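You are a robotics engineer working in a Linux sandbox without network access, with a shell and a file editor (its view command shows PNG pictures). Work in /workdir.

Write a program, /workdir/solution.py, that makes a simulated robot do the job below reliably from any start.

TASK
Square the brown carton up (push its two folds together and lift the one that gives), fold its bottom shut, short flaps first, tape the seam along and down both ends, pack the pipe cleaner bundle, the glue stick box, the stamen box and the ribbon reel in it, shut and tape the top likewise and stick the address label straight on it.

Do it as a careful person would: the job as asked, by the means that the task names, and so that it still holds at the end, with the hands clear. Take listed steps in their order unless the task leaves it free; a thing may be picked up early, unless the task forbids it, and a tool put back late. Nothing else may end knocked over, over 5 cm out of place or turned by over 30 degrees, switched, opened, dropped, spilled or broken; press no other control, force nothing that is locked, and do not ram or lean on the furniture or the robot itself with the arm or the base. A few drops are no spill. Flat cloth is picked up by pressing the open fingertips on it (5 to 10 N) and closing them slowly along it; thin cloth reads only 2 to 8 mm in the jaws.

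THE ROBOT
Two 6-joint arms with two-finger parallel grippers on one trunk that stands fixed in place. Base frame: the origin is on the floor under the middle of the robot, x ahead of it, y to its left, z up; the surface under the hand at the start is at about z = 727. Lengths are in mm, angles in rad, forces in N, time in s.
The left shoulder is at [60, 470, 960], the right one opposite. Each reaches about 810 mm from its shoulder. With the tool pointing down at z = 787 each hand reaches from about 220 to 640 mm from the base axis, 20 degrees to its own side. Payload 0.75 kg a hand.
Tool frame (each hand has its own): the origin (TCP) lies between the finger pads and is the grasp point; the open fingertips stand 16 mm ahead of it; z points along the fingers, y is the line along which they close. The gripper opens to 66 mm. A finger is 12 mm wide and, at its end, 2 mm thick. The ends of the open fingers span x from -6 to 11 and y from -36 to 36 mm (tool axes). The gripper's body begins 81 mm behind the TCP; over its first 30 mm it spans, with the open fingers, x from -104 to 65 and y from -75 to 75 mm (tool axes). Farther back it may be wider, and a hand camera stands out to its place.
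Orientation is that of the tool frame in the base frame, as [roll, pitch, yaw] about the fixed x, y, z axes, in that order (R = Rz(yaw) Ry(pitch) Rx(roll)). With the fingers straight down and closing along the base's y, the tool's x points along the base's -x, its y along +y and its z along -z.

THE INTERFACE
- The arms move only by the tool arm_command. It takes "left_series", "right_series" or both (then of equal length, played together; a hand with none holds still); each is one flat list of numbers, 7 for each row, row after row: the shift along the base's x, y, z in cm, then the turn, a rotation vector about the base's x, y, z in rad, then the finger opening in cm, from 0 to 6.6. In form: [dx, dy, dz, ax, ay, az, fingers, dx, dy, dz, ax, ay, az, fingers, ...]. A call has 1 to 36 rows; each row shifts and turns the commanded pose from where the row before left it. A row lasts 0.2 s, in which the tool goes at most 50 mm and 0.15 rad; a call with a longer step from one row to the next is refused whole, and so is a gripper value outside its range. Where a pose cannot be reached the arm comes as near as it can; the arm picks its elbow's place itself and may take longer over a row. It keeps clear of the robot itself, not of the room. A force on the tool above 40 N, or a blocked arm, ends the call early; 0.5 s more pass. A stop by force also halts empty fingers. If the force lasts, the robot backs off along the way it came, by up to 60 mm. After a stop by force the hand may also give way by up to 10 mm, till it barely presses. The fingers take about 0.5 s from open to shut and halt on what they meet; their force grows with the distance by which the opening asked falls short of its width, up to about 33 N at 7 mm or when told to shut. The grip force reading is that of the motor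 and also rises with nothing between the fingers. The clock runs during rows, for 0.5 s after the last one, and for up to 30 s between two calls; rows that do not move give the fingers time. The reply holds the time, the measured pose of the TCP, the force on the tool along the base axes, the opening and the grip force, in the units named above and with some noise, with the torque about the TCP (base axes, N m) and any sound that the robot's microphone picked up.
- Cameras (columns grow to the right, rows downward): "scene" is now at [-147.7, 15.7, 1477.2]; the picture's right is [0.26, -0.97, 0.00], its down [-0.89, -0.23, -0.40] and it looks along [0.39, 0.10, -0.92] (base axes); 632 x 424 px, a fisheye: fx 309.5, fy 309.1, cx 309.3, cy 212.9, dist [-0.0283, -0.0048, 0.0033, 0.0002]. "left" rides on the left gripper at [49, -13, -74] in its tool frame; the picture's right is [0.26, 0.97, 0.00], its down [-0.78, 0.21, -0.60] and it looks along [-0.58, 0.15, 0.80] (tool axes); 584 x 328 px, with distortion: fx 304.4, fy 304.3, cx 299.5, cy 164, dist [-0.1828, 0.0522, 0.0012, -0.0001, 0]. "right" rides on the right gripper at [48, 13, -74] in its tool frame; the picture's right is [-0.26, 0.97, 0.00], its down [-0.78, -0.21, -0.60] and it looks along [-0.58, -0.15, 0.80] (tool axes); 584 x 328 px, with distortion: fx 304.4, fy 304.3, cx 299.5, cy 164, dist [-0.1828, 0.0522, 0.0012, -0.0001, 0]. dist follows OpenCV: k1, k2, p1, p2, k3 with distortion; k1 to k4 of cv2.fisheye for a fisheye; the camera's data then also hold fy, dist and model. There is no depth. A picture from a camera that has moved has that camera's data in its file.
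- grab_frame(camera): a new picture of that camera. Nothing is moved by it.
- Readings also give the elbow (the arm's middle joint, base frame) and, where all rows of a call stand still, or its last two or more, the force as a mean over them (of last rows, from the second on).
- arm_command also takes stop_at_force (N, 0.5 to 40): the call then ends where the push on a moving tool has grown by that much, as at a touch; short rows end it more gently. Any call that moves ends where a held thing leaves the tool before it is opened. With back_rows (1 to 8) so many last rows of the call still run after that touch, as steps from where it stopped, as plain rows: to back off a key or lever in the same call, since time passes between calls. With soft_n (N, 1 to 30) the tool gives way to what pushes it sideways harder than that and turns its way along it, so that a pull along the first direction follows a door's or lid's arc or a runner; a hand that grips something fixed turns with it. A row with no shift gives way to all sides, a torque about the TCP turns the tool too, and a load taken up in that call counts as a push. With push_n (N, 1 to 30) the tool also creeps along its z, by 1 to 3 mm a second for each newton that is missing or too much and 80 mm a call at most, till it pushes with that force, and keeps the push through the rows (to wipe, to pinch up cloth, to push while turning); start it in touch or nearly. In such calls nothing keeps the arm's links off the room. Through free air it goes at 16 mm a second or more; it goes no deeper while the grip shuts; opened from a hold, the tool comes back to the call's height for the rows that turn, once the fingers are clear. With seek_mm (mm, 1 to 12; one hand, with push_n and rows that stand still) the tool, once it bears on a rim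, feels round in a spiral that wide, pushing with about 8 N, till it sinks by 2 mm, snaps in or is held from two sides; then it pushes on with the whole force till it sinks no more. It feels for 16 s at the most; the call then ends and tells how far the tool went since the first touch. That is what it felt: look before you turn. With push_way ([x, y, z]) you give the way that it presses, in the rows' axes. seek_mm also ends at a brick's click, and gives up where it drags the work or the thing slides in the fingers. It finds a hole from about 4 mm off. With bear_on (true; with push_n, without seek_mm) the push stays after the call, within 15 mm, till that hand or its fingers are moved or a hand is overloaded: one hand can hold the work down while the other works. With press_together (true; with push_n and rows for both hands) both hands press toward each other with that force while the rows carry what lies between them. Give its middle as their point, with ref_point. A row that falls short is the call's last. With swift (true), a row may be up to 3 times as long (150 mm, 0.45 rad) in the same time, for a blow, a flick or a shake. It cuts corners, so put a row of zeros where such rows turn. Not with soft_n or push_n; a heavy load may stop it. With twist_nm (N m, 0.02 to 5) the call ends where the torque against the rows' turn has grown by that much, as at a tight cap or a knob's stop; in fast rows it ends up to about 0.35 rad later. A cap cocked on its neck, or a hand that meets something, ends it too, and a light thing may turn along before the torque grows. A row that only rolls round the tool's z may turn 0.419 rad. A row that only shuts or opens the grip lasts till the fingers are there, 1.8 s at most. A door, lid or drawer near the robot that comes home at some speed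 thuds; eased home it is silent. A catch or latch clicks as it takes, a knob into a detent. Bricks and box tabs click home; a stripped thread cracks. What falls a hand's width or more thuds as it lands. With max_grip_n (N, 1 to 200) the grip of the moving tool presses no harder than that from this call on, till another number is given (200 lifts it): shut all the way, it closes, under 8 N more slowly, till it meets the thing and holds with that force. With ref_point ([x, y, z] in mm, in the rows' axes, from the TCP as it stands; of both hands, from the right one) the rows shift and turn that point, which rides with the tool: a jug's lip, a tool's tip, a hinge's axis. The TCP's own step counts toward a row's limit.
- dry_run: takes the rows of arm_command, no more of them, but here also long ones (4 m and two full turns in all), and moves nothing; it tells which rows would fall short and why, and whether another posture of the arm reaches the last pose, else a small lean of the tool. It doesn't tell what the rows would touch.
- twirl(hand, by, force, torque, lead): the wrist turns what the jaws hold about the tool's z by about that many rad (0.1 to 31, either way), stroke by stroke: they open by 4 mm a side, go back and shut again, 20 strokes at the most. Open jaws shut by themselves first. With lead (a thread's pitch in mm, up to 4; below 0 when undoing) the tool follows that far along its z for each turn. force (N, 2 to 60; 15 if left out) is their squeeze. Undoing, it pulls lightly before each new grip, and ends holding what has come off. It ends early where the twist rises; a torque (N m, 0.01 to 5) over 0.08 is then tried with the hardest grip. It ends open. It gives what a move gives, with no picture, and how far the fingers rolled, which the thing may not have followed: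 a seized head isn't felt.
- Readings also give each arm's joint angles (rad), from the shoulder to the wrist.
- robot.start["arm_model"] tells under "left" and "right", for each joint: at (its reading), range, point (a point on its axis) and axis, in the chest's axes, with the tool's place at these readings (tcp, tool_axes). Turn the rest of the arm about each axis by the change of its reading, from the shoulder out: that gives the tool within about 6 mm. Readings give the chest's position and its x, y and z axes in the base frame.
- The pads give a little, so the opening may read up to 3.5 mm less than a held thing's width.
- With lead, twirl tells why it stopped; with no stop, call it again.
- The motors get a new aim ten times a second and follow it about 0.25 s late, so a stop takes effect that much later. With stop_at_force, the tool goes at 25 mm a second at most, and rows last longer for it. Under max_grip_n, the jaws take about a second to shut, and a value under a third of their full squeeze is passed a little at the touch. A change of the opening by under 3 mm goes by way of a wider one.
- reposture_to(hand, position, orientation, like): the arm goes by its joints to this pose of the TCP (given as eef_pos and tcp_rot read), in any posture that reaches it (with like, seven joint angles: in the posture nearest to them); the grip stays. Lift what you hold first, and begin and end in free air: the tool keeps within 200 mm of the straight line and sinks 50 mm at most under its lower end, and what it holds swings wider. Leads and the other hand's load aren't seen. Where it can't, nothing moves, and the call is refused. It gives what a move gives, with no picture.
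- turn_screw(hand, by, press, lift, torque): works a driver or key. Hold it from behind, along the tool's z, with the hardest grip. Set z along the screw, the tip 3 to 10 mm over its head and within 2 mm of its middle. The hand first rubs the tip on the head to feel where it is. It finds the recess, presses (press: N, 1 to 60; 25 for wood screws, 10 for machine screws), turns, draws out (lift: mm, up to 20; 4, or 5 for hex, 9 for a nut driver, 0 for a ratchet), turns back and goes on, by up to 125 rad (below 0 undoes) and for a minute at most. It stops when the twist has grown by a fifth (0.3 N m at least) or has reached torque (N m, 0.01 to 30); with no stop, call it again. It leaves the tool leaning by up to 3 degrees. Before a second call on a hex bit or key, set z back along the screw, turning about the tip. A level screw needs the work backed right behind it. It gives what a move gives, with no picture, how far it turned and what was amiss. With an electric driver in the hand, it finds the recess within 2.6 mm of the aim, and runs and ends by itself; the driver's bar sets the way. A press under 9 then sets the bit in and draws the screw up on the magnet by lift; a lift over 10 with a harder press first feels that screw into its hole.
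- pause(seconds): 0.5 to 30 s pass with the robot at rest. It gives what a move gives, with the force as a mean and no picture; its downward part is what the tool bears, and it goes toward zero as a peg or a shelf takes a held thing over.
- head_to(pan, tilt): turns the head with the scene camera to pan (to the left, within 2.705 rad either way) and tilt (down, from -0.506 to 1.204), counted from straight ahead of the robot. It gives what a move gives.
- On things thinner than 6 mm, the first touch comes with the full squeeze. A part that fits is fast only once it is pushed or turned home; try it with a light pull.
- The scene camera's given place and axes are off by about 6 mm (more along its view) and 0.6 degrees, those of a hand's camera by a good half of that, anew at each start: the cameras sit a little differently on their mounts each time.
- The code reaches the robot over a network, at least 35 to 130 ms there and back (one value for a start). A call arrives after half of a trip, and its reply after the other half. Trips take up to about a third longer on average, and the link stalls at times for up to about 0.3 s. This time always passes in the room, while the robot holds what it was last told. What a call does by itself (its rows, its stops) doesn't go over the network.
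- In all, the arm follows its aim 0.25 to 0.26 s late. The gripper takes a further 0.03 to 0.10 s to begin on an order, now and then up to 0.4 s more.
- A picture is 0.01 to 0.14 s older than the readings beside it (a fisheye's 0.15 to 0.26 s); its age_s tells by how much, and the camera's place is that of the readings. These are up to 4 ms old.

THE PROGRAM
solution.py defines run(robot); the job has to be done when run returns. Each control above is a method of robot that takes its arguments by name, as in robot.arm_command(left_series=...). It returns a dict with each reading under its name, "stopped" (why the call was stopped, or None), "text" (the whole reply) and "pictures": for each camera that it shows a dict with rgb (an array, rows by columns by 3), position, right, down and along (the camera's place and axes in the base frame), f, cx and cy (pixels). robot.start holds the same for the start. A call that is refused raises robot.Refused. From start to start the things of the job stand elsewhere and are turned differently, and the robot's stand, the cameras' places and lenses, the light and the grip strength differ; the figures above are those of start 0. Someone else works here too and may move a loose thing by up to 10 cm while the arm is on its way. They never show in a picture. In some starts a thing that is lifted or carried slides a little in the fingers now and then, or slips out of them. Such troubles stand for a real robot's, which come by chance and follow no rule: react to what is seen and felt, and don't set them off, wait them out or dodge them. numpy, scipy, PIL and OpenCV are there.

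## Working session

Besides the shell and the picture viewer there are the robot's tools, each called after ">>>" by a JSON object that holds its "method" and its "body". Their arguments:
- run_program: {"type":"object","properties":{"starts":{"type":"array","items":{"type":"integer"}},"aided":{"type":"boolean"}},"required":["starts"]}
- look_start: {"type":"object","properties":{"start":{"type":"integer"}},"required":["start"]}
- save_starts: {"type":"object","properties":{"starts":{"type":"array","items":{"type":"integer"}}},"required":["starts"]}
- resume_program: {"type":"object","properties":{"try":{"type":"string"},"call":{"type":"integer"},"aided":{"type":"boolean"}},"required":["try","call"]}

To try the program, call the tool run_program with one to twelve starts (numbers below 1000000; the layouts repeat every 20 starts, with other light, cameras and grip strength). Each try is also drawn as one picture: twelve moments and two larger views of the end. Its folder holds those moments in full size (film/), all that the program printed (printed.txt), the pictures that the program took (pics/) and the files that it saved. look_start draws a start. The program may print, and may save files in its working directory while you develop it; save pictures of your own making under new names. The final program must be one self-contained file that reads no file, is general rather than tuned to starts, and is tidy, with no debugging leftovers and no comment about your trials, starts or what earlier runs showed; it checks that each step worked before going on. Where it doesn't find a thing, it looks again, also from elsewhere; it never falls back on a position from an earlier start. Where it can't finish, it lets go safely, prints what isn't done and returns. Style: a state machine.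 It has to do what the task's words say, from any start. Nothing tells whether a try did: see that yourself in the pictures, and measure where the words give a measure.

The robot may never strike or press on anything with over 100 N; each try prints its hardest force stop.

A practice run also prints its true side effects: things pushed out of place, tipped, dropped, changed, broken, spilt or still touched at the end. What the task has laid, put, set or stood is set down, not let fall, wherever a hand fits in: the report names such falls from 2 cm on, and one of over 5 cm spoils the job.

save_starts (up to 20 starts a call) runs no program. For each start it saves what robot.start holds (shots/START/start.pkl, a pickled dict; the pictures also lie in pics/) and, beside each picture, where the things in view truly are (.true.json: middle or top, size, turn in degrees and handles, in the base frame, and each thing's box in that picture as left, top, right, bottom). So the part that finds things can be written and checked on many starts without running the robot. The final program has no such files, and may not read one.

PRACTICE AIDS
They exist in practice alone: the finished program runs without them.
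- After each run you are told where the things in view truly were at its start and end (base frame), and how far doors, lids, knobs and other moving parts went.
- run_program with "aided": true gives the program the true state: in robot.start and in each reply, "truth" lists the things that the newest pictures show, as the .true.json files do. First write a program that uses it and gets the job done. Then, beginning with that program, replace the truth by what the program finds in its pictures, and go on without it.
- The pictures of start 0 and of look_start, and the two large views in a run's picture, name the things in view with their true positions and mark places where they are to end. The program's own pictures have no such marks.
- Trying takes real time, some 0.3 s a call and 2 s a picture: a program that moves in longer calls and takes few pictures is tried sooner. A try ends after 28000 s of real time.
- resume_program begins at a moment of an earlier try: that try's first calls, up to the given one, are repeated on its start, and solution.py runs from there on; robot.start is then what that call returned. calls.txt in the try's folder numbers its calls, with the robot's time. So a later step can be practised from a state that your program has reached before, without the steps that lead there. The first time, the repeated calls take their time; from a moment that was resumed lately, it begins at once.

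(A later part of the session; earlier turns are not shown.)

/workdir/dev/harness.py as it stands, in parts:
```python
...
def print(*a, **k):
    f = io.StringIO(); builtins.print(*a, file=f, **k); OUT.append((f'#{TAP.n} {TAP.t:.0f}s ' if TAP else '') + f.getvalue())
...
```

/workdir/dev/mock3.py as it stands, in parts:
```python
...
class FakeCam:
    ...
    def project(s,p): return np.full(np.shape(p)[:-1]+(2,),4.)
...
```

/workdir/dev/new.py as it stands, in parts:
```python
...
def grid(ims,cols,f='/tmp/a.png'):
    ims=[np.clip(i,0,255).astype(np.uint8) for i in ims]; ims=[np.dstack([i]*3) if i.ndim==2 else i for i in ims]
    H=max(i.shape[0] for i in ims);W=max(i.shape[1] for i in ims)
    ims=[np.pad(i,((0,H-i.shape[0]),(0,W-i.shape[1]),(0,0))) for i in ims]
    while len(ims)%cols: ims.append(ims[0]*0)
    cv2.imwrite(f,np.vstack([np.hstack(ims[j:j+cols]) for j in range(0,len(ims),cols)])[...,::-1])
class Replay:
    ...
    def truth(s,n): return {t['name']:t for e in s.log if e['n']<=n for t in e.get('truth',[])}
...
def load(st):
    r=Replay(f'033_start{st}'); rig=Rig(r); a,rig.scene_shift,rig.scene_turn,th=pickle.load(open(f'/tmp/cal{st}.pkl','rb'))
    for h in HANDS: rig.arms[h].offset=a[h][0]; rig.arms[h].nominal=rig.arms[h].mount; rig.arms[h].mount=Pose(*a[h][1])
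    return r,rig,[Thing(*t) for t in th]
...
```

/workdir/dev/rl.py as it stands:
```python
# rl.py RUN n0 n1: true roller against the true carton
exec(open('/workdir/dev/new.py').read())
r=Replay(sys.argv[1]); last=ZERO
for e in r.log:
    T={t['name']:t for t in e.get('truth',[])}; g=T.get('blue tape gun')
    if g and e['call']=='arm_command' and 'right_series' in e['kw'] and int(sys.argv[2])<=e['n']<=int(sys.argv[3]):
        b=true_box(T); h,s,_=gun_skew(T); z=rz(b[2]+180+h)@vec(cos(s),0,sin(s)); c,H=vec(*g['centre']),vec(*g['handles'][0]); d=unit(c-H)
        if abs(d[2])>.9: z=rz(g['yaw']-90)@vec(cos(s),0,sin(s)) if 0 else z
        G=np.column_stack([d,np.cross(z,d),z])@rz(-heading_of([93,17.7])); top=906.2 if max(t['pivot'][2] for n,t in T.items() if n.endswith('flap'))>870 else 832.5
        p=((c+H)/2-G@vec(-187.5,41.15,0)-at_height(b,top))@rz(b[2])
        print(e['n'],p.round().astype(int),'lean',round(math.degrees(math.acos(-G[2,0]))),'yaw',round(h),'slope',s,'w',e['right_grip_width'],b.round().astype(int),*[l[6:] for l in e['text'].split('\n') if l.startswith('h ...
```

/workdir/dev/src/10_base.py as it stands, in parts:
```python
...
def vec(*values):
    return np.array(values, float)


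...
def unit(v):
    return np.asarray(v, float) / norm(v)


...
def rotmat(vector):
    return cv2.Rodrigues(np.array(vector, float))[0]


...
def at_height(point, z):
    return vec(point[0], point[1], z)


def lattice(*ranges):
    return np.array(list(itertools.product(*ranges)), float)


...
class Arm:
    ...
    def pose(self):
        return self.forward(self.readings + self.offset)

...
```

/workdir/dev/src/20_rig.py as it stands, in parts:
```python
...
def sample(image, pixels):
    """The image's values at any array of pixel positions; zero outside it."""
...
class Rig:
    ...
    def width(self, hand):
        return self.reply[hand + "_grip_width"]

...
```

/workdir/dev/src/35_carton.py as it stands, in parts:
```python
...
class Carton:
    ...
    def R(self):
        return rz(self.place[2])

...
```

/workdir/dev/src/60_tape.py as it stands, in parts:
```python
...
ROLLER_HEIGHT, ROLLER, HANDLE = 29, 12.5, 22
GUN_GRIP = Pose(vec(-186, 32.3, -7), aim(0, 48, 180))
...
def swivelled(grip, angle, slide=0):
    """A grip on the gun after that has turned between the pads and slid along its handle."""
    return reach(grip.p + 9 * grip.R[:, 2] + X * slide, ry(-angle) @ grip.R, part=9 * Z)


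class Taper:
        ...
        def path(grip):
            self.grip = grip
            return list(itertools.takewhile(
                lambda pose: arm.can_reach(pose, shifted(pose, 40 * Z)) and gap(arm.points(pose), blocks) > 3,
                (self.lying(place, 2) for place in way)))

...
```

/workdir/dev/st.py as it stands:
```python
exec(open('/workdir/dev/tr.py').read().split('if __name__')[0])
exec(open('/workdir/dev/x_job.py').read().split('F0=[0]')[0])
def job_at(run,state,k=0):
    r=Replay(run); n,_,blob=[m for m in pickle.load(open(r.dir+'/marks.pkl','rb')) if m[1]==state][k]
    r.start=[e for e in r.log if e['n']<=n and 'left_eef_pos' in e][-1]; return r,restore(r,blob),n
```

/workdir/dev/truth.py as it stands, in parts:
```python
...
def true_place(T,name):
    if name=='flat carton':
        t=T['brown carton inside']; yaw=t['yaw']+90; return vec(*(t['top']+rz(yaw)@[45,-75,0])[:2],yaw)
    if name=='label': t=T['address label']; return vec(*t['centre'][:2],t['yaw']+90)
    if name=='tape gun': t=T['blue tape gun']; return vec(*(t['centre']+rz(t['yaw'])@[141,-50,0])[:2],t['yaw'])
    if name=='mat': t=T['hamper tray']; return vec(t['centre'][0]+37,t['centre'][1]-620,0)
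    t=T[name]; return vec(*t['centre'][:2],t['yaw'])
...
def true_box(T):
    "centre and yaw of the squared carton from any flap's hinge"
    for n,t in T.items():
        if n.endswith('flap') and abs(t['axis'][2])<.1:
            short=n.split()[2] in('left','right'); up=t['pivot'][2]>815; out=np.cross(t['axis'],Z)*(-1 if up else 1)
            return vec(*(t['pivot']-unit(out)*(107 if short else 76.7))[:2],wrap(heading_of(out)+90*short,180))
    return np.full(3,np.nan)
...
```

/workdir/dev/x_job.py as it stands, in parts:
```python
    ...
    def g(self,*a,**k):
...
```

View /tmp/a.png

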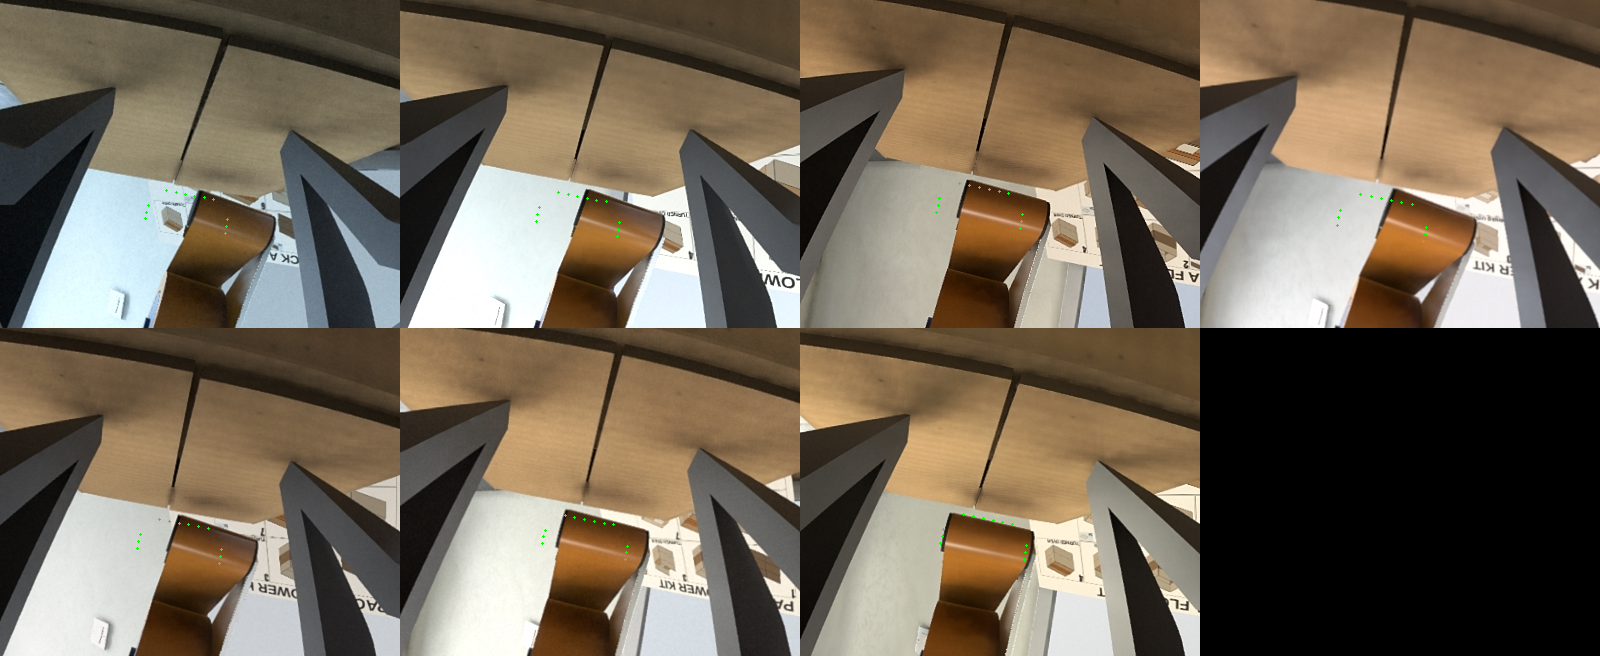

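```bash
cd /workdir/dev; sed -i 's#d=$(ls -d /workdir/runs/$1\* | head -1)#d=$(ls -d /workdir/runs/$1* | sort | head -1)#' pr; for s in 1 2 4 5 7 13 19; do echo "-- $s"; ./pr 052_start$s 200 | grep -B2 ' grip \[' | grep -v '^--' | cut -c1-68 | paste - - - | sed 's/  */ /g'; done
```

```text
-- 1
#166 394s roller [ 7.9 -26.6 32.6] true [ 35.6 -27.4 31.7] miss	#168 396s roller [ 4.3 -152.4 40.6] true [ 4.9 -151.6 35.1	#168 396s grip [ 3.1 0. -1. ] -8.7
#257 562s roller [ 5. -25.4 28.8] true [ 51.1 -26.5 22.2] miss	#259 564s roller [ 2. -152.4 34.3] true [ 45.4 -152.5 27.7	#259 564s grip [0. 0. 0.] 0.0
#336 700s roller [ 5.2 -25.4 29.8] true [ 28.2 -27.7 30.2] miss	#338 702s roller [ 1.8 -150.4 40.1] true [ 2.9 -150.2 37.1	#338 702s grip [ 2.2 0. -0.8] -7.2
-- 2
#221 570s roller [ 6.2 -27.6 31. ] true [ 32.6 -28.5 30.7] miss	#223 572s roller [ 2.8 -151.2 36.8] true [ 6.1 -152.3 28.8	#223 572s grip [ 6.2 0. -0.8] -7.5
-- 4
#201 463s roller [ 5.5 -25.5 31.1] true [ 16.2 -22.9 30.7] miss	#203 465s roller [ 1. -150.3 37.9] true [ -4.2 -147.6 38.6	#203 465s grip [-1.5 0. -0.5] -4.2
#529 1130s roller [-69.3 -92.4 -28.4] true [-125.9 -157.3 11.7] 	#531 1132s roller [ -72.8 -149. -25. ] true [-102.1 -149.2 -22.	#531 1132s grip [0. 0. 0.] 0.0
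-- 5
#146 356s roller [ 4.7 -25.3 30.8] true [ 32.7 -20.9 29.1] miss	#148 359s roller [ 1.8 -150.9 36.6] true [ 7.9 -146.8 36. 	#148 359s grip [-1.9 0. -0.9] -7.8
#381 876s roller [ 2.5 -26.9 27.3] true [ 27.9 -22.6 26.1] miss	#383 878s roller [ 1. -153.7 35. ] true [ 4.5 -151.4 35.9	#383 878s grip [-2.8 0. -0.8] -7.2
-- 7
#152 359s roller [ 6.4 -26.8 29.4] true [ 30.5 -30.4 28.9] miss	#154 362s roller [ 2.2 -152.9 38.4] true [ 9. -157.1 28.6	#154 362s grip [ 9.3 0. -0.7] -6.0
-- 13
#150 354s roller [ 4.5 -26.2 32.7] true [ 14.8 -21.1 31.3] miss	#152 356s roller [ 0.9 -151.1 37.2] true [ 4.1 -147.5 37.5	#152 356s grip [-1.3 0. -0.3] -3.0
#398 872s roller [ 4. -26.2 29.8] true [ 15.2 -19.9 27.9] miss	#400 874s roller [ 0.4 -150.5 34.3] true [ 3.3 -145.2 34.4	#400 874s grip [-1.3 0. -0.3] -3.0
-- 19
#135 320s roller [ 3.9 -23.7 30.1] true [ 2.1 -23.5 29.8] miss	#137 322s roller [ 2.2 -152. 38.5] true [ -3.9 -151.8 36.1	#137 322s grip [ 0.9 0. -0.1] -0.6
#406 907s roller [ 4.6 -24.8 31.7] true [ 0.9 -26.4 29.5] miss	#408 909s roller [ 0.7 -152.9 36. ] true [ -6.6 -154.7 34.8	#408 909s grip [-1. 0. -0.] -0.3
```

```bash
cd /workdir/dev; cat > /tmp/g3.py <<'E'
exec(open('/workdir/dev/st.py').read())
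ims=[]
for s,k in ((1,0),(1,1),(1,2),(2,0),(4,0),(4,1),(5,0),(5,1),(7,0),(13,0),(13,1),(19,0),(19,1)):
    r,job,n=job_at(f'052_start{s}','tape',k)
    f=[f for f,c in r.frames if f>n and c=='left'][0]; camera=r.pic(job.rig,f); hand=job.rig.arms['right'].pose()
    blue=np.log(camera.rgb[...,2]+8)
    edges = [(vec(a, -ROLLER, side * 25), Z * side) for a in (4,0, -4, -8) for side in (1, -1)]
    edges += [(vec(ROLLER - 0.5, -3, z), X) for z in range(-18, 19, 6)]
    points, outward = np.array(edges).transpose(1, 0, 2)
    def px(grip,P): return camera.project(hand.p+(P-grip.p)@grip.R@hand.R.T)
    def agreement(grip):
        inner, outer = (sample(blue, px(grip,points + side * np.multiply.outer((0.7, 2, 4), outward))) for side in (-1, 1))
        return np.tanh(outer - inner).mean()
    a,sl=max(lattice(np.arange(-20, 6, 0.3), range(-14, 15)),key=lambda v:agreement(swivelled(GUN_GRIP,*v))); g=swivelled(GUN_GRIP,a,sl)
    t=[e for e in r.log if e['n']<=f for t in e.get('truth',[]) if t['name']=='blue tape gun'][-1]; t=[x for x in t['truth'] if x['name']=='blue tape gun'][0]
    G=hand.R@g.R.T; own=hand.p-G@g.p; c,h=np.array(t['centre']),np.array(t['handles'][0]); G=rotmat(np.cross(G@unit([93,17.7,0]),unit(c-h)))@G; true=(c+h)/2-G@vec(-187.5,41.15,0)
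    C=job.bench.carton; b=true_box(r.truth(f))
    print(s,k,round(a,1),sl,round(agreement(g),2),'err',(true-own)@C.R,'box',at_height(b-C.place,0)@C.R,'w',job.rig.width('right'),job.rig.reply['right_gripper_force'])
    im=camera.rgb.copy()
    for u in px(g,points): cv2.circle(im,tuple(u.astype(int)),1,(0,255,0),-1)
    if k: ims.append(im[:,100:500])
grid(ims,3)
E
python3 /tmp/g3.py
```

```text
1 0 5.2 -2.0 0.3 err [12.5 -0.5  1.6] box [1.  2.5 0. ] w 22.0 23.8
1 1 3.7 10.0 0.18 err [ 36.2  -0.8 -15.9] box [-2.1 -3.4  0. ] w 21.7 24.2
1 2 5.8 2.0 0.43 err [ 6.5 -2.  -1.1] box [-3.8 -5.   0. ] w 22.0 24.2
2 0 5.8 -2.0 0.4 err [ 9.1 -0.3  1.7] box [ 0.4 -3.9  0. ] w 21.9 20.4
4 0 4.3 -1.0 0.79 err [-2.   2.6  1.1] box [-10.7  -1.1   0. ] w 21.8 33.0
4 1 -19.7 -6.0 0.09 err [ -8.2 -62.9  24.5] box [-5.  -1.7  0. ] w 28.6 33.1
5 0 5.8 -4.0 0.37 err [10.8  4.5  2.6] box [-1.5  1.2  0. ] w 21.9 33.2
5 1 5.8 -3.0 0.42 err [8.3 4.5 2.4] box [ 3.5 -0.9  0. ] w 21.9 32.6
7 0 5.8 -2.0 0.79 err [ 7.1 -3.4  1.9] box [ 1.9 -4.4  0. ] w 21.8 22.6
13 0 3.1 -2.0 0.78 err [1.1 5.1 0.9] box [0.3 2.7 0. ] w 21.8 31.8
13 1 2.8 -2.0 0.72 err [1.2 4.6 0.1] box [1.  0.2 0. ] w 21.8 32.0
19 0 0.7 1.0 0.82 err [-3.8  0.  -1.2] box [-7.8 -1.8  0. ] w 21.8 33.2
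19 1 0.4 -2.0 0.86 err [-5.  -1.6 -0.2] box [-5.  -5.2  0. ] w 21.8 32.7
```

View /tmp/a.png

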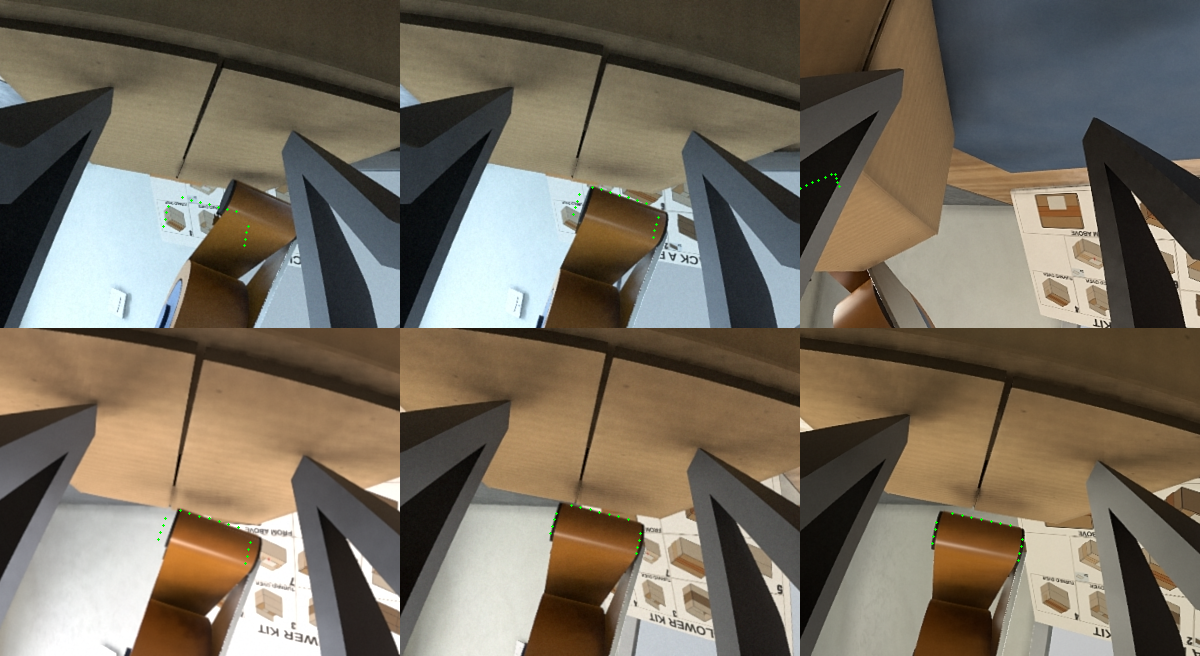

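```bash
cd /workdir/dev; sed -i 's/np.arange(-20, 6, 0.3)/np.arange(-5, 20, 0.3)/' /tmp/g3.py; python3 /tmp/g3.py | head -9; python3 rl.py 052_start1 160 221 | cut -c1-90;  ./pr 052_start4 170 | awk -F'[# ]' '$2>=505 && $2<=529'; python3 rl.py 052_start4 519 530
```

```text
1 0 9.1 0.0 0.72 err [ 1.4 -0.8 -1. ] box [1.  2.5 0. ] w 22.0 23.8
1 1 13.0 -8.0 0.6 err [ 6.7 -1.   0. ] box [-2.1 -3.4  0. ] w 21.7 24.2
1 2 7.6 3.0 0.78 err [ 1.5 -2.1 -2.3] box [-3.8 -5.   0. ] w 22.0 24.2
2 0 7.6 -2.0 0.69 err [ 3.8 -0.4  1.4] box [ 0.4 -3.9  0. ] w 21.9 20.4
4 0 4.3 -1.0 0.79 err [-2.   2.6  1.1] box [-10.7  -1.1   0. ] w 21.8 33.0
4 1 10.0 9.0 0.06 err [-78.  -70.2  32.8] box [-5.  -1.7  0. ] w 28.6 33.1
5 0 7.9 -3.0 0.72 err [4.7 4.5 1.3] box [-1.5  1.2  0. ] w 21.9 33.2
5 1 7.6 -2.0 0.74 err [3.1 4.4 1.2] box [ 3.5 -0.9  0. ] w 21.9 32.6
7 0 6.1 -2.0 0.83 err [ 6.3 -3.4  1.9] box [ 1.9 -4.4  0. ] w 21.8 22.6
161 [  30 -186   33] lean 9 yaw 4 slope -9 w 22.0 [ 363 -201   44]
166 [ 40 -30  32] lean 10 yaw 1 slope -10 w 22.0 [ 358 -198   44]
168 [  11 -155   35] lean 1 yaw 0 slope -1 w 22.0 [ 358 -198   44]
169 [  12 -146  -55] lean 14 yaw 2 slope -1 w 22.0 [ 358 -198   44]
170 [  10 -137  -55] lean 15 yaw 0 slope -2 w 22.0 [ 358 -198   44]
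171 [   9 -122  -54] lean 14 yaw 0 slope -2 w 22.0 [ 358 -198   44]
172 [   3 -121  -56] lean 14 yaw 0 slope -1 w 22.0 [ 358 -198   44]
173 [   8 -122  -55] lean 14 yaw 0 slope -2 w 22.0 [ 358 -198   44]
174 [   8 -123  -55] lean 15 yaw -1 slope -2 w 22.0 [ 358 -198   44]
175 [   8 -121  -55] lean 14 yaw -2 slope -2 w 22.0 [ 358 -198   44]
176 [   3 -121  -43] lean 14 yaw 0 slope -1 w 22.0 [ 357 -198   44]  rip
177 [  10 -118  -24] lean 13 yaw -2 slope -2 w 22.0 [ 357 -198   44]
178 [  10 -122   -8] lean 14 yaw -3 slope -2 w 22.0 [ 356 -198   44]  rip
179 [   7 -129   -2] lean 15 yaw 2 slope -1 w 22.0 [ 357 -198   44]
180 [   7 -107   15] lean 10 yaw 1 slope -1 w 22.0 [ 357 -198   44]
181 [  -3 -117    7] lean 12 yaw 2 slope 0 w 22.0 [ 357 -198   44]  rip
182 [-70  -3  18] lean 21 yaw 5 slope 20 w 22.8 [ 359 -198   44]  rip, snap
188 [-76  65  18] lean 33 yaw -8 slope 23 w 22.0 [ 363 -202   44]
189 [-74 108  16] lean 43 yaw -13 slope 19 w 22.0 [ 363 -202   44]
190 [-75 110  20] lean 48 yaw -16 slope 17 w 22.0 [ 363 -202   44]
191 [-78 134  20] lean 57 yaw -19 slope 14 w 22.0 [ 363 -202   44]
192 [-77 136  -1] lean 62 yaw -20 slope 13 w 22.0 [ 363 -202   44]
193 [-77 126  -4] lean 62 yaw -20 slope 12 w 22.0 [ 363 -202   44]
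194 [-83 110  16] lean 69 yaw -20 slope 15 w 22.0 [ 363 -202   44]
195 [-85  93  39] lean 76 yaw -20 slope 18 w 22.0 [ 363 -202   44]
196 [-82  83  60] lean 82 yaw -20 slope 21 w 22.0 [ 363 -202   44]
197 [-79  76  81] lean 87 yaw -20 slope 24 w 22.0 [ 363 -202   44]
198 [-72  69  89] lean 93 yaw -20 slope 27 w 22.0 [ 363 -202   44]
199 [-64  64  94] lean 99 yaw -20 slope 30 w 22.0 [ 363 -202   44]
200 [-51  61  99] lean 104 yaw -20 slope 33 w 22.0 [ 363 -202   44]
201 [-38  70 112] lean 109 yaw -20 slope 36 w 22.0 [ 363 -202   44]
202 [-13  70 170] lean 114 yaw -20 slope 40 w 22.0 [ 363 -202   44]
203 [  4  67 185] lean 117 yaw -20 slope 43 w 22.0 [ 363 -202   44]
204 [ 27  65 202] lean 121 yaw -20 slope 46 w 22.0 [ 363 -202   44]
205 [ 46  70 212] lean 123 yaw -20 slope 47 w 22.0 [ 363 -202   44]
206 [ 66  77 217] lean 125 yaw -20 slope 49 w 22.0 [ 363 -202   44]
207 [ 86  86 211] lean 126 yaw -20 slope 50 w 22.0 [ 363 -202   44]
208 [106  97 195] lean 126 yaw -20 slope 50 w 22.0 [ 363 -202   44]
209 [128 105 175] lean 124 yaw -8 slope 50 w 22.0 [ 363 -202   44]
210 [154 136 155] lean 120 yaw 13 slope 50 w 22.0 [ 363 -202   44]
211 [151 147 180] lean 116 yaw 20 slope 48 w 22.0 [ 363 -202   44]
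212 [164 159 171] lean 113 yaw 20 slope 46 w 22.0 [ 363 -202   44]
213 [180 168 159] lean 108 yaw 20 slope 43 w 22.0 [ 363 -202   44]
214 [189 183 147] lean 104 yaw 20 slope 41 w 22.0 [ 363 -202   44]
215 [184 197 177] lean 106 yaw -20 slope 38 w 22.0 [ 363 -202   44]
216 [182 197 177] lean 109 yaw -20 slope 35 w 22.4 [ 363 -202   44]
217 [180 199 175] lean 112 yaw -20 slope 32 w 24.1 [ 363 -202   44]
218 [177 202 177] lean 116 yaw -20 slope 33 w 26.2 [ 363 -202   44]
219 [184 248 151] lean 108 yaw -20 slope 30 w 25.2 [ 365 -200   44]
220 [178 248 181] lean 103 yaw -20 slope 42 w 22.0 [ 365 -201   44]
221 [180 206 206] lean 107 yaw -20 slope 51 w 22.0 [ 365 -201   44]
#513 1091s == turn_for_taping -> fetch_gun bbf=90 btf=45 fbf=90 ftf=44 lbf=90 ltf=86 lw=90 rbf=90 rtf=86 rw=90
#516 1101s   spot tape gun True 1 [4.6 3.3 0.5] 1.0
#521 1112s == fetch_gun -> tape btf=45 fbf=90 ftf=44 ltf=86 lw=90 rtf=86 rw=90
#522 1112s   fit [ 360.5 -159.    45.2] err [3.5 0.5 1.1] 0.41 [44, 46, 81, 83]
#529 1130s   roller [-69.3 -92.4 -28.4] true [-125.9 -157.3   11.7] miss [-69.3 -67.4 -56.4] F [  5. -18.  -3.] box [ -52.2 -100.6    3.4]
519 [ -72 -391  -78] lean 90 yaw -20 slope 90 w 44.0 [ 358 -160   44]
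520 [ -72 -392  -78] lean 90 yaw -20 slope 90 w 21.8 [ 358 -160   44]
521 [ -65 -388  -90] lean 72 yaw 20 slope 73 w 21.8 [ 358 -160   44]
523 [ -61 -384   17] lean 72 yaw 20 slope 73 w 21.8 [ 358 -160   44]
524 [-27 -90  16] lean 49 yaw 5 slope 47 w 26.0 [ 300 -237   31]
525 [-22 -93  16] lean 51 yaw -6 slope 51 w 24.4 [ 305 -279   40]
529 [ -45 -130   29] lean 53 yaw 1 slope 46 w 28.6 [ 303 -255   49]
```

```bash
cd /workdir/dev; cat > jt.py <<'E'
# jt.py RUN hand n0 n1: joint trace
exec(open('/workdir/dev/new.py').read())
r=Replay(sys.argv[1]); h=sys.argv[2]
for e in r.log:
    if int(sys.argv[3])<=e['n']<=int(sys.argv[4]) and h+'_series' in e.get('kw',{}): print(e['n'],len(e['kw'][h+'_series'])//7,np.degrees(np.delete(e[h+'_joint angles'],2)).round().astype(int),np.round(e[h+'_eef_pos']).astype(int),e[h+'_grip_width'],np.round(e[h+'_contact_force']).astype(int),(e['stopped'] or '')[:50])
E
python3 jt.py 052_start4 right 190 203;python3 jt.py 052_start4 right 244 254; python3 jt.py 052_start4 right 519 531; echo; python3 jt.py 052_start5 right 136 148; python3 - <<'E'
exec(open('/workdir/dev/new.py').read())
for d in sorted(glob.glob('/workdir/runs/0[345][023]_start*')):
    try: r=Replay(os.path.basename(d))
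    except Exception: continue
    g=[t for e in r.log for t in e.get('truth',[]) if t['name']=='blue tape gun']
    if g: print(d[-7:],true_place({'blue tape gun':g[0]},'tape gun').round(),end='; ')
E
```

```text
190 3 [-19  18 149 139  34  12] [ 403 -511  791] 43.8 [-2  0  3] 
191 5 [-19  29 147 147  41   3] [ 405 -514  752] 43.8 [-2  1  3] 
192 5 [-19  29 147 147  41   2] [ 405 -514  752] 21.8 [-3 -1  5] 
193 20 [ -3  14  94   2  76 163] [ 464 -482  944] 21.8 [-5  0 -4] 
195 7 [ -2  13  62   1 109 162] [ 462 -482 1117] 21.8 [-7  0 -8] 
196 32 [  8   1  83  34  60 -44] [ 521 -312 1162] 21.8 [8 2 0] 
197 2 [  8   0  89  36  55 -48] [ 519 -312 1130] 21.8 [ 6  1 -2] 
201 9 [ 33 -12 104  15  42 -18] [ 407 -199 1122] 21.8 [ 5  3 -2] 
203 6 [ 13  -2  90  28  57 -40] [ 492 -288 1133] 21.8 [-6 -1 -7] 
244 7 [-16  31 151 158  51  -3] [ 400 -504  758] 22.0 [-1  1  1] 
245 2 [-16  32 151 158  51  -3] [ 398 -505  751] 22.0 [-1  0  1] 
246 4 [-16  32 151 158  51  -3] [ 397 -505  749] 44.0 [-1  0  2] 
247 4 [-16   9 154 145  33  14] [ 395 -501  829] 44.0 [ 2 -1 -3] 
248 2 [-16   8 154 145  33  14] [ 395 -501  829] 44.0 [ 2 -2 -4] 
249 35 [ -18  -11  126   49   79 -114] [ 349 -410 1007] 66.0 [ 0  0 -3] 
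250 1 [ -18  -11  125   49   79 -114] [ 349 -410 1008] 66.0 [ 0  1 -3] 
252 22 [ -9  19 105  72  95  27] [ 437 -340 1014] 66.0 [-4  1  0] 
254 22 [ -18  -10  125   48   79 -113] [ 352 -412 1008] 66.0 [3 0 0] 
519 5 [-14  28 149 158  41   1] [ 402 -504  753] 44.0 [-1  1  2] 
520 5 [-14  29 149 158  42   1] [ 403 -504  752] 21.8 [-1  1  4] 
521 20 [ -8  12 139  66  10 100] [ 412 -490  802] 21.8 [ 0  0 -4] 
523 4 [ -9  -7 134  22  29 145] [ 408 -488  906] 21.8 [ 0  1 -7] 
524 33 [ 14   8 102  16  56 -31] [ 471 -318  963] 26.0 [5 4 4] 
525 2 [ 12   8 104  22  49 -43] [ 488 -320  962] 24.4 [2 1 2] 
529 9 [ 31  -5 117   9  35 -28] [ 412 -239  983] 28.6 [16 -9 -3] 
531 6 [ 15   2 108  26  45 -46] [ 473 -299  987] 21.8 [-4 -1 -5] 

136 5 [-52  29 144 115  39  12] [ 338 -644  750] 43.8 [-1  1  2] 
137 5 [-52  29 144 115  39  12] [ 339 -645  750] 21.9 [-3  1  2] 
138 20 [-24  10 100   1  72 151] [ 411 -623  943] 21.9 [-4  2 -4] 
140 7 [-24   7  70   1 105 150] [ 409 -621 1117] 21.9 [-4  3 -7] 
141 33 [  1  -2  86  37  61 -47] [ 517 -358 1164] 21.9 [ 4  0 -4] 
142 2 [  1  -2  92  39  57 -52] [ 517 -358 1135] 21.9 [ 6  0 -2] 
146 9 [ 27 -17 109  21  42 -23] [ 406 -242 1125] 21.9 [ 5  2 -2] 
148 6 [  7  -4  90  28  61 -40] [ 491 -332 1134] 21.9 [-4  0 -7] 
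_start0 [ 531. -645.    6.]; _start1 [ 618. -678.   13.]; start13 [ 617. -638.    8.]; start14 [ 604. -674.   12.]; _start2 [ 529. -629.    9.]; _start4 [ 578. -487.   11.]; _start5 [ 529. -641.    8.]; _start7 [ 598. -677.   12.]; _start8 [ 610. -536.   10.]; _start9 [ 510. -636.   10.]; start12 [ 669. -576.   13.]; start16 [ 610. -536.   10.]; _start3 [ 593. -570.   11.]; _start5 [ 529. -641.    8.]; _start7 [ 598. -677.   12.]; _start9 [ 510. -636.   10.]; start16 [ 610. -536.   10.]; start12 [ 669. -576.   13.]; start16 [ 610. -536.   10.]; _start3 [ 593. -570.   11.]; _start5 [ 529. -641.    8.]; _start7 [ 598. -677.   12.]; _start9 [ 510. -636.   10.]; _start3 [ 655. -562.   10.]; _start0 [ 531. -645.    6.]; _start1 [ 618. -678.   13.]; start13 [ 617. -638.    8.]; start19 [ 576. -547.   10.]; _start2 [ 529. -629.    9.]; _start4 [ 578. -487.   11.]; _start5 [ 529. -641.    8.]; _start7 [ 598. -677.   12.]; 
```

```bash
cd /workdir/dev; python3 - <<'E'
exec(open('/workdir/dev/new.py').read())
r=Replay('052_start4')
e=r.by[521]; print(e['text'][:150], e['t']-r.by[520]['t'], r.by[193]['t']-r.by[192]['t']); print(np.reshape(e['kw']['right_series'],(-1,7)).sum(0),np.reshape(r.by[193]['kw']['right_series'],(-1,7)).sum(0))
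for n in (523,524,525,529): print(np.reshape(r.by[n]['kw']['right_series'],(-1,7)).sum(0))
print(np.reshape(e['kw']['right_series'],(-1,7)).cumsum(0)[:,[0,2,4]].T)
import collections
C=collections.Counter()
for d in sorted(glob.glob('/workdir/runs/052_start*')):
    for e in Replay(os.path.basename(d)).log:
        for l in e.get('text','').splitlines(): C[l.split(':')[0][:40]]+=1
print(C)
E
cat harness.py | head -40
```

```text
t: 1111.5
left_eef_pos: [237.5, -44.9, 809.1]
left_tcp_rot: [3.112, 0.456, 2.203]
left_contact_force: [1.1, -2.5, -1.9]
left_moment: [0.01, 0.02, 0.04 2.0 4.699999999999989
[ 6.2  2.8 19.9 -0.1  0.8  0.1  0. ] [ 6.1  3.3 19.9 -0.1  0.8  0.1  0. ]
[-0.6  0.  10.8  0.  -0.   0.   0. ]
[ 5.6 16.6  4.8 -0.4 -1.9  3.2  0. ]
[ 1.8  0.2 -0.3  0.1 -0.1  0.   0. ]
[-10.4  11.4   2.5   0.1  -0.1  -0.    0. ]
[[ 1.2  1.4  1.6  1.6  1.5  1.7  2.2  2.6  2.6  2.5  2.5  2.9  3.2  3.7  4.1  4.5  5.   5.4  5.8  6.2]
 [ 2.1  3.2  4.2  5.1  5.8  6.8  7.9  9.   9.9 10.7 11.6 12.3 12.9 13.9 14.9 15.9 16.9 17.9 18.9 19.9]
 [ 0.   0.1  0.1  0.2  0.3  0.3  0.4  0.4  0.4  0.4  0.4  0.5  0.5  0.6  0.6  0.7  0.7  0.7  0.8  0.8]]
Counter({'t': 2614, 'left_eef_pos': 2614, 'left_tcp_rot': 2614, 'left_contact_force': 2614, 'left_moment': 2614, 'left_grip_width': 2614, 'left_gripper_force': 2614, 'left_joint angles': 2614, 'left_elbow': 2614, 'right_eef_pos': 2614, 'right_tcp_rot': 2614, 'right_contact_force': 2614, 'right_moment': 2614, 'right_grip_width': 2614, 'right_gripper_force': 2614, 'right_joint angles': 2614, 'right_elbow': 2614, 'chest position': 2614, 'chest axes': 2614, 'head pan, tilt': 2614, 'right joints allow a turn about the tool': 2185, "left joints allow a turn about the tool'": 1236, 'taken': 515, 'left_mean force': 250, 'right_mean force': 250, 'stops so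 far': 177, 'heard': 95, 'the left forearm leant on something, up ': 24, 'stopped in row 7 (right hand)': 8, 'stopped in row 3 (right hand)': 3, 'stopped in row 3 (left hand)': 2, 'right hand out of reach, approached as f': 2, 'stopped in row 29 (right hand)': 1, 'stopped in row 12 (right hand)': 1, 'stopped in row 2 (right hand)': 1})


# ---- dev harness
import sys, pickle, builtins, io, time, base64, zlib, traceback
np.set_printoptions(precision=1, suppress=True, linewidth=200)
OUT = []
TAP = None
def print(*a, **k):
    f = io.StringIO(); builtins.print(*a, file=f, **k); OUT.append((f'#{TAP.n} {TAP.t:.0f}s ' if TAP else '') + f.getvalue())
class Tap:
    def __init__(s, robot, n=0):
        s.r = robot; s.start = robot.start; s.Refused = robot.Refused; s.n = n; s.log = []; s.T = {}; s.t = 0; s.marks = []
        s.note('start', {}, robot.start)
    def note(s, name, kw, r):
        s.t = r.get('t', s.t)
        for t in r.get('truth', []): s.T[t['name']] = dict(t, n=s.n)
        e = {k: v for k, v in r.items() if k != 'pictures'}
        e.update(n=s.n, call=name, kw=kw, pics={c: {k: v for k, v in P.items() if k != 'rgb'} for c, P in (r.get('pictures') or {}).items()})
        s.log.append(e)
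        extra = [l for l in r.get('text', '').split('\n') if l.startswith('heard')]
        if name == 'arm_command' and (extra or r['stopped']): print('  TEXT', extra, r['stopped'] or '')
    def __getattr__(s, name):
        def call(**kw):
            r = getattr(s.r, name)(**kw); s.n += 1; s.note(name, kw, r); return r
        return call
def run(robot):
    global TAP
    TAP = Tap(robot, globals().get('N0', 0))
    try: main(TAP)
    except Exception: print(traceback.format_exc()[-1500:])
    finally:
        pickle.dump(TAP.log, open('log.pkl', 'wb')); pickle.dump(TAP.marks, open('marks.pkl', 'wb')); open('out.txt', 'w').write(''.join(OUT))
```

```bash
cd /workdir/dev; python3 - <<'E'
exec(open('/workdir/dev/new.py').read())
for d in sorted(glob.glob('/workdir/runs/052_start*')):
    r=Replay(os.path.basename(d)); M=pickle.load(open(d+'/marks.pkl','rb')); first=True
    for e in r.log:
        for l in e.get('text','').splitlines():
            if 'leant' in l or 'out of reach' in l: print(d[-2:],e['n'],[m[1] for m in M if m[0]<e['n']][-1],l[:400] if first or 'reach' in l else l[36:50]); first=False
print([k for k in e if 'left' not in k and 'right_' not in k])
E
```

```text
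t1 216 tape the left forearm leant on something, up to 5 N
t1 217 tape  up to 6 N
t1 218 tape  up to 7 N
t1 219 tape  up to 8 N
t1 220 tape  up to 7 N
t2 269 tape the left forearm leant on something, up to 5 N
t2 270 tape  up to 6 N
t2 271 tape  up to 10 N
t2 272 tape  up to 10 N
t2 273 tape  up to 11 N
t2 274 tape  up to 17 N
t2 275 tape  up to 8 N
t2 276 tape  up to 7 N
t2 277 tape  up to 8 N
t2 278 tape  up to 4 N
t4 521 fetch_gun right hand out of reach, approached as far as the arm can: row 6 (row 6: the arm can't take that pose from this posture; short by 8.0 mm and 0.052 rad)
t4 557 tape right hand out of reach, approached as far as the arm can: row 8 (row 8: the arm can't take that pose from this posture; short by 5.0 mm and 0.017 rad)
t7 201 tape the left forearm leant on something, up to 5 N
t7 202 tape  up to 6 N
t7 203 tape  up to 7 N
t7 204 tape  up to 9 N
t7 205 tape  up to 13 N
t7 206 tape  up to 11 N
t7 207 tape  up to 7 N
t7 208 tape  up to 9 N
t7 209 tape  up to 4 N
['stopped', 'text', 't', "right joints allow a turn about the tool's z of", 'chest position', 'chest axes', 'head pan, tilt', 'stops so far', 'stopped in row 7 (right hand)', 'truth', 'n', 'call', 'kw', 'pics']
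```

```bash
cd /workdir/dev; python3 rl.py 052_start1 326 381 | cut -c1-90 | awk 'NR<7 || NR>16'; python3 jt.py 052_start1 right 373 378;  python3 jt.py 043_start12 right 185 200 | tail -12; ./pr 043_start12 150 | grep -n 'left the tool' | head -2
```

```text
326 [-148 -552 -152] lean 90 yaw -20 slope 90 w 43.8 [ 359 -202   44]
327 [-148 -552 -152] lean 90 yaw -20 slope 90 w 43.8 [ 359 -202   44]
328 [-148 -553 -152] lean 90 yaw -20 slope 90 w 22.0 [ 359 -202   44]
329 [-130 -474 -121] lean 33 yaw 20 slope 37 w 22.0 [ 359 -202   44]
331 [  38 -185   34] lean 9 yaw 0 slope -9 w 22.0 [ 359 -202   44]
336 [ 36 -22  31] lean 9 yaw 2 slope -9 w 22.0 [ 359 -207   44]
348 [  17 -121   -6] lean 16 yaw 0 slope -2 w 22.0 [ 356 -207   44]  rip
349 [  18 -120   -1] lean 16 yaw 2 slope -2 w 22.0 [ 356 -208   44]
350 [ 15 -95  16] lean 10 yaw 1 slope -2 w 22.0 [ 356 -208   44]
351 [ 10 -93  13] lean 10 yaw 1 slope -2 w 22.0 [ 359 -207   44]  rip
352 [ 4  5 13] lean 10 yaw 2 slope -1 w 22.0 [ 359 -207   44]  rip, rip, rip
358 [ 6 53 12] lean 25 yaw 1 slope 0 w 22.0 [ 361 -206   45]  rip
359 [ 4 96 12] lean 40 yaw 0 slope 0 w 22.0 [ 361 -206   45]  rip, rip, rip
360 [  0 103  12] lean 45 yaw 0 slope 0 w 22.0 [ 361 -206   45]
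361 [  2 128  13] lean 54 yaw 0 slope 0 w 22.0 [ 361 -206   45]
362 [  5 127  -9] lean 60 yaw 0 slope 0 w 22.0 [ 361 -206   45]
363 [  4 122 -14] lean 59 yaw 0 slope 0 w 22.0 [ 361 -206   45]
364 [  4 122 -16] lean 58 yaw -1 slope 0 w 22.0 [ 361 -206   45]
365 [  2 123 -19] lean 56 yaw 0 slope 2 w 22.8 [ 361 -206   45]  rip
366 [  3 123 -15] lean 57 yaw -2 slope 3 w 23.4 [ 365 -207   47]
367 [  4 123 -10] lean 60 yaw -4 slope 5 w 23.4 [ 370 -208   50]
368 [  4 124 -17] lean 61 yaw -3 slope 7 w 23.4 [ 370 -208   50]
369 [  3 122 -28] lean 62 yaw -2 slope 8 w 23.4 [ 370 -208   50]  rip
370 [  3 124 -44] lean 62 yaw -3 slope 8 w 23.4 [ 370 -208   50]  rip
371 [  9 128 -52] lean 37 yaw -6 slope 6 w 23.4 [ 380 -209   56]  snap
372 [ 27 170 -64] lean 28 yaw -12 slope 0 w 23.4 [ 380 -209   56]
373 [ 39 194  55] lean 5 yaw -10 slope -1 w 22.4 [ 380 -209   56]
375 [ -27 -156   79] lean 5 yaw -14 slope -2 w 22.4 [ 380 -210   56]
376 [-363 -103 -143] lean 93 yaw -20 slope -87 w 0.0 [ 380 -210   56]
377 [-363 -103 -141] lean 94 yaw -20 slope -86 w 0.0 [ 380 -210   56]
380 [-363 -103 -141] lean 94 yaw -20 slope -86 w 5.9 [ 380 -210   56]
381 [-363 -103 -141] lean 94 yaw -20 slope -86 w 5.9 [ 380 -210   56]
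373 8 [ 75  -5  87 -29  66  31] [ 255  -73 1154] 22.4 [ 1  2 -5] 
375 12 [  4   4  73  27  71 -42] [ 525 -352 1173] 22.4 [-5 -1 -7] 
376 32 [-22  19  81   7  73 112] [ 507 -627  972] 0.0 [ 5 -2  1] stopped in row 29 (right hand): the held thing lef
377 4 [-22  19  81   7  73 113] [ 508 -626  972] 0.0 [ 5 -2  1] 
187 8 [  1  26 129  64  55  29] [ 352 -321  796] 66.0 [  0 -18   3] 
188 4 [  0  28 129  65  54  25] [ 358 -323  789] 66.0 [ -4 -20  12] 
189 5 [  0  28 128  66  54  25] [ 360 -323  786] 66.0 [ 0 -3  2] 
190 6 [ -7  26 128  57  58  27] [ 357 -365  798] 66.0 [-1  0 -3] 
191 25 [ -23   -8  123   42   84 -122] [ 339 -444  996] 66.0 [ 0  0 -3] 
193 16 [31 17 96 31 65 -2] [ 391 -164  941] 0.0 [-3 -2  0] 
194 4 [30 21 97 33 60 -7] [ 400 -165  898] 0.0 [0 0 2] 
195 8 [28 30 85 32 63 -7] [ 450 -160  887] 0.0 [-10  -2   4] 
196 9 [ 26  39  81  33  61 -10] [ 472 -160  837] 0.0 [ 1 -1  8] 
197 11 [28 25 82 30 71 -2] [ 443 -162  940] 0.0 [ 0  1 -3] 
198 16 [ -24   -8  123   42   84 -122] [ 340 -447  998] 66.0 [0 1 0] 
200 24 [-20 -35 124  -1  94 -25] [ 216 -533 1048] 66.0 [ 0 -1 -2] 
66:#170 400s   TEXT [] stopped in row 23 (right hand): the held thing left the tool; the commanded pose is now the measured one
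68:#170 400s tape: stopped in row 23 (right hand): the held thing left the tool; the commanded pose is now the measured one
```

View /workdir/runs/052_start1/film.png

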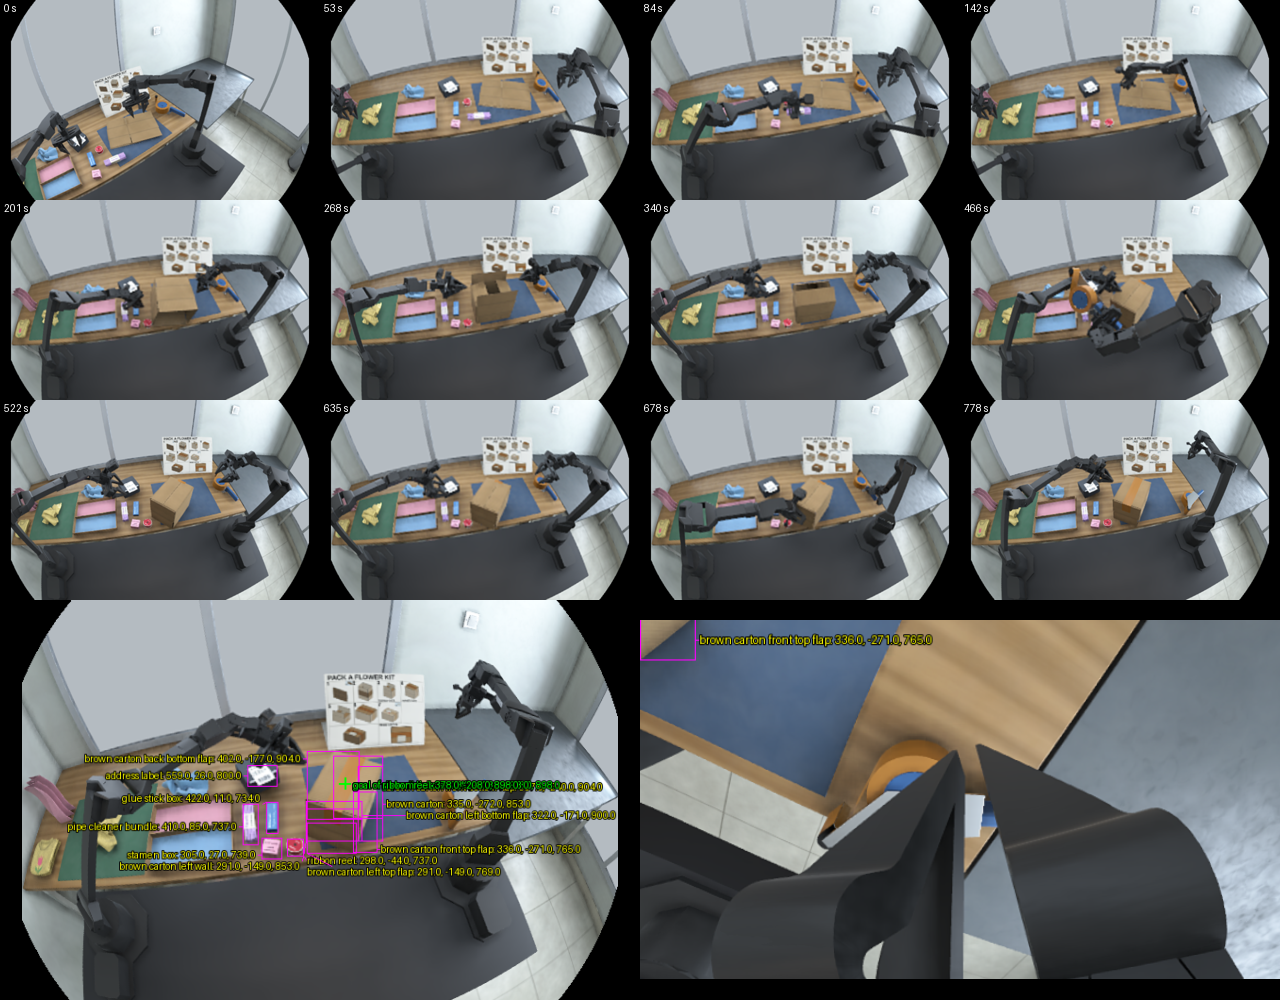

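```bash
cd /workdir/dev; ./pr 052_start0 170 | head -42 | cut -c1-150; python3 jt.py 052_start0 right 34 43
```

```text
#3 6s   spot glue stick box False 1
#31 63s   spot tape gun True 1 [ 1.3  1.  -0.3] 0.97
#31 63s == survey -> make_room 
#33 70s   spot glue stick box False 1
#36 77s   flat [ 336.4 -291.5  -32.6] err [-0.5 -1.1  0.4]
#41 92s   TEXT [] stopped in row 3 (right hand): the force on the tool passed its limit at 40 N (the readings are from after the stop); the commanded 
#41 92s   drag [ 336.4 -291.5  -32.6] -1 [120.  20.] plan [ 418.  -254.7  -14.7] got [ 336.9 -291.4  -33. ]
#41 92s == make_room -> None lw=2
#41 92s make_room: stopped in row 3 (right hand): the force on the tool passed its limit at 40 N (the readings are from after the stop); the commanded
#48 105s   flat [ 338.4 -289.5  -32.3] err [-0.5 -1.1  0.7]
#50 112s   spot pipe cleaner bundle True 1 [-1.9  1.8  0.2] 0.63
#53 117s   pick pipe cleaner bundle left [327.9   1.7 752.6] 39.1
#59 126s   put [475.  133.6 752.6]
#60 127s == make_room -> make_room lw=2
#62 131s   spot glue stick box False 1
#65 139s   flat [ 338.7 -289.8  -32.3] err [-0.2 -1.4  0.7]
#72 159s   drag [ 338.7 -289.8  -32.3] 1 [  0. 120.] plan [ 358.2 -180.   -23. ] got [ 311.3 -156.2  -44. ]
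#72 159s == make_room -> make_room lw=2
#74 165s   flat [ 312.9 -158.5  -43.2] err [ 1.6 -2.3  0.8]
#76 171s   spot pipe cleaner bundle True 1 [-2.3  2.2  0.3] 0.81
#79 176s   pick pipe cleaner bundle left [473.6 137.  752.6] 38.6
#84 183s   put [535.  208.6 752.6]
#85 184s == make_room -> make_room lw=2
#87 188s   spot glue stick box False 1
#90 195s   flat [ 312.6 -158.9  -43.3] err [ 1.3 -2.7  0.7]
#94 240s   spot ribbon reel True 1 [-0.9  0.7  0. ] 0.95
#97 246s   pick ribbon reel right [340.   97.7 755.1] 48.8
#102 254s   put [ 471.1 -338.9  757.1]
#103 255s == make_room -> make_room lw=2
#105 258s   flat [ 312.6 -158.9  -43.3] err [ 1.3 -2.7  0.7]
#105 258s   drag [ 312.6 -158.9  -43.3] 1 [ 80. 140.] plan [401.6 -26.7 -38.2] got [ 311.3 -156.2  -44. ]
#105 258s == make_room -> None 
#105 258s make_room: the right arm does not reach [484.  78. 751.]
#112 269s   flat [ 312.6 -158.4  -43.3] err [ 1.3 -2.2  0.7]
#112 269s   drag [ 312.6 -158.4  -43.3] 1 [ 80. 140.] plan [401.6 -26.2 -38.2] got [ 311.3 -156.2  -44. ]
#112 269s == make_room -> None 
#112 269s make_room: the right arm does not reach [484.  79. 751.]
#119 279s   flat [ 312.6 -158.9  -43.3] err [ 1.3 -2.7  0.7]
#119 279s   drag [ 312.6 -158.9  -43.3] 1 [ 80. 140.] plan [401.6 -26.7 -38.2] got [ 311.3 -156.2  -44. ]
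#119 279s == make_room -> None 
#119 279s make_room: the right arm does not reach [484.  78. 751.]
#126 289s   flat [ 312.6 -158.4  -43.3] err [ 1.3 -2.2  0.7]
34 28 [ -8  -6 109  -3  42 164] [ 486 -539 1033] 66.0 [-3  1 -2] 
37 31 [ 14   3 153   9  20 -31] [ 264 -407  782] 0.0 [2 0 2] 
38 2 [ 14   9 153  13  13 -36] [ 263 -408  762] 0.0 [0 1 3] 
39 6 [ 14  12 154  14  11 -37] [ 261 -410  752] 0.0 [-5 -5 36] 
40 2 [ 14  12 154  14  11 -36] [ 261 -410  752] 0.0 [-10  -4  27] 
41 17 [ 14  12 153  14  12 -37] [ 264 -409  753] 0.0 [1 0 0] stopped in row 3 (right hand): the force on the to
42 4 [ 14  12 153  14  12 -37] [ 264 -409  753] 0.0 [1 1 1] 
```

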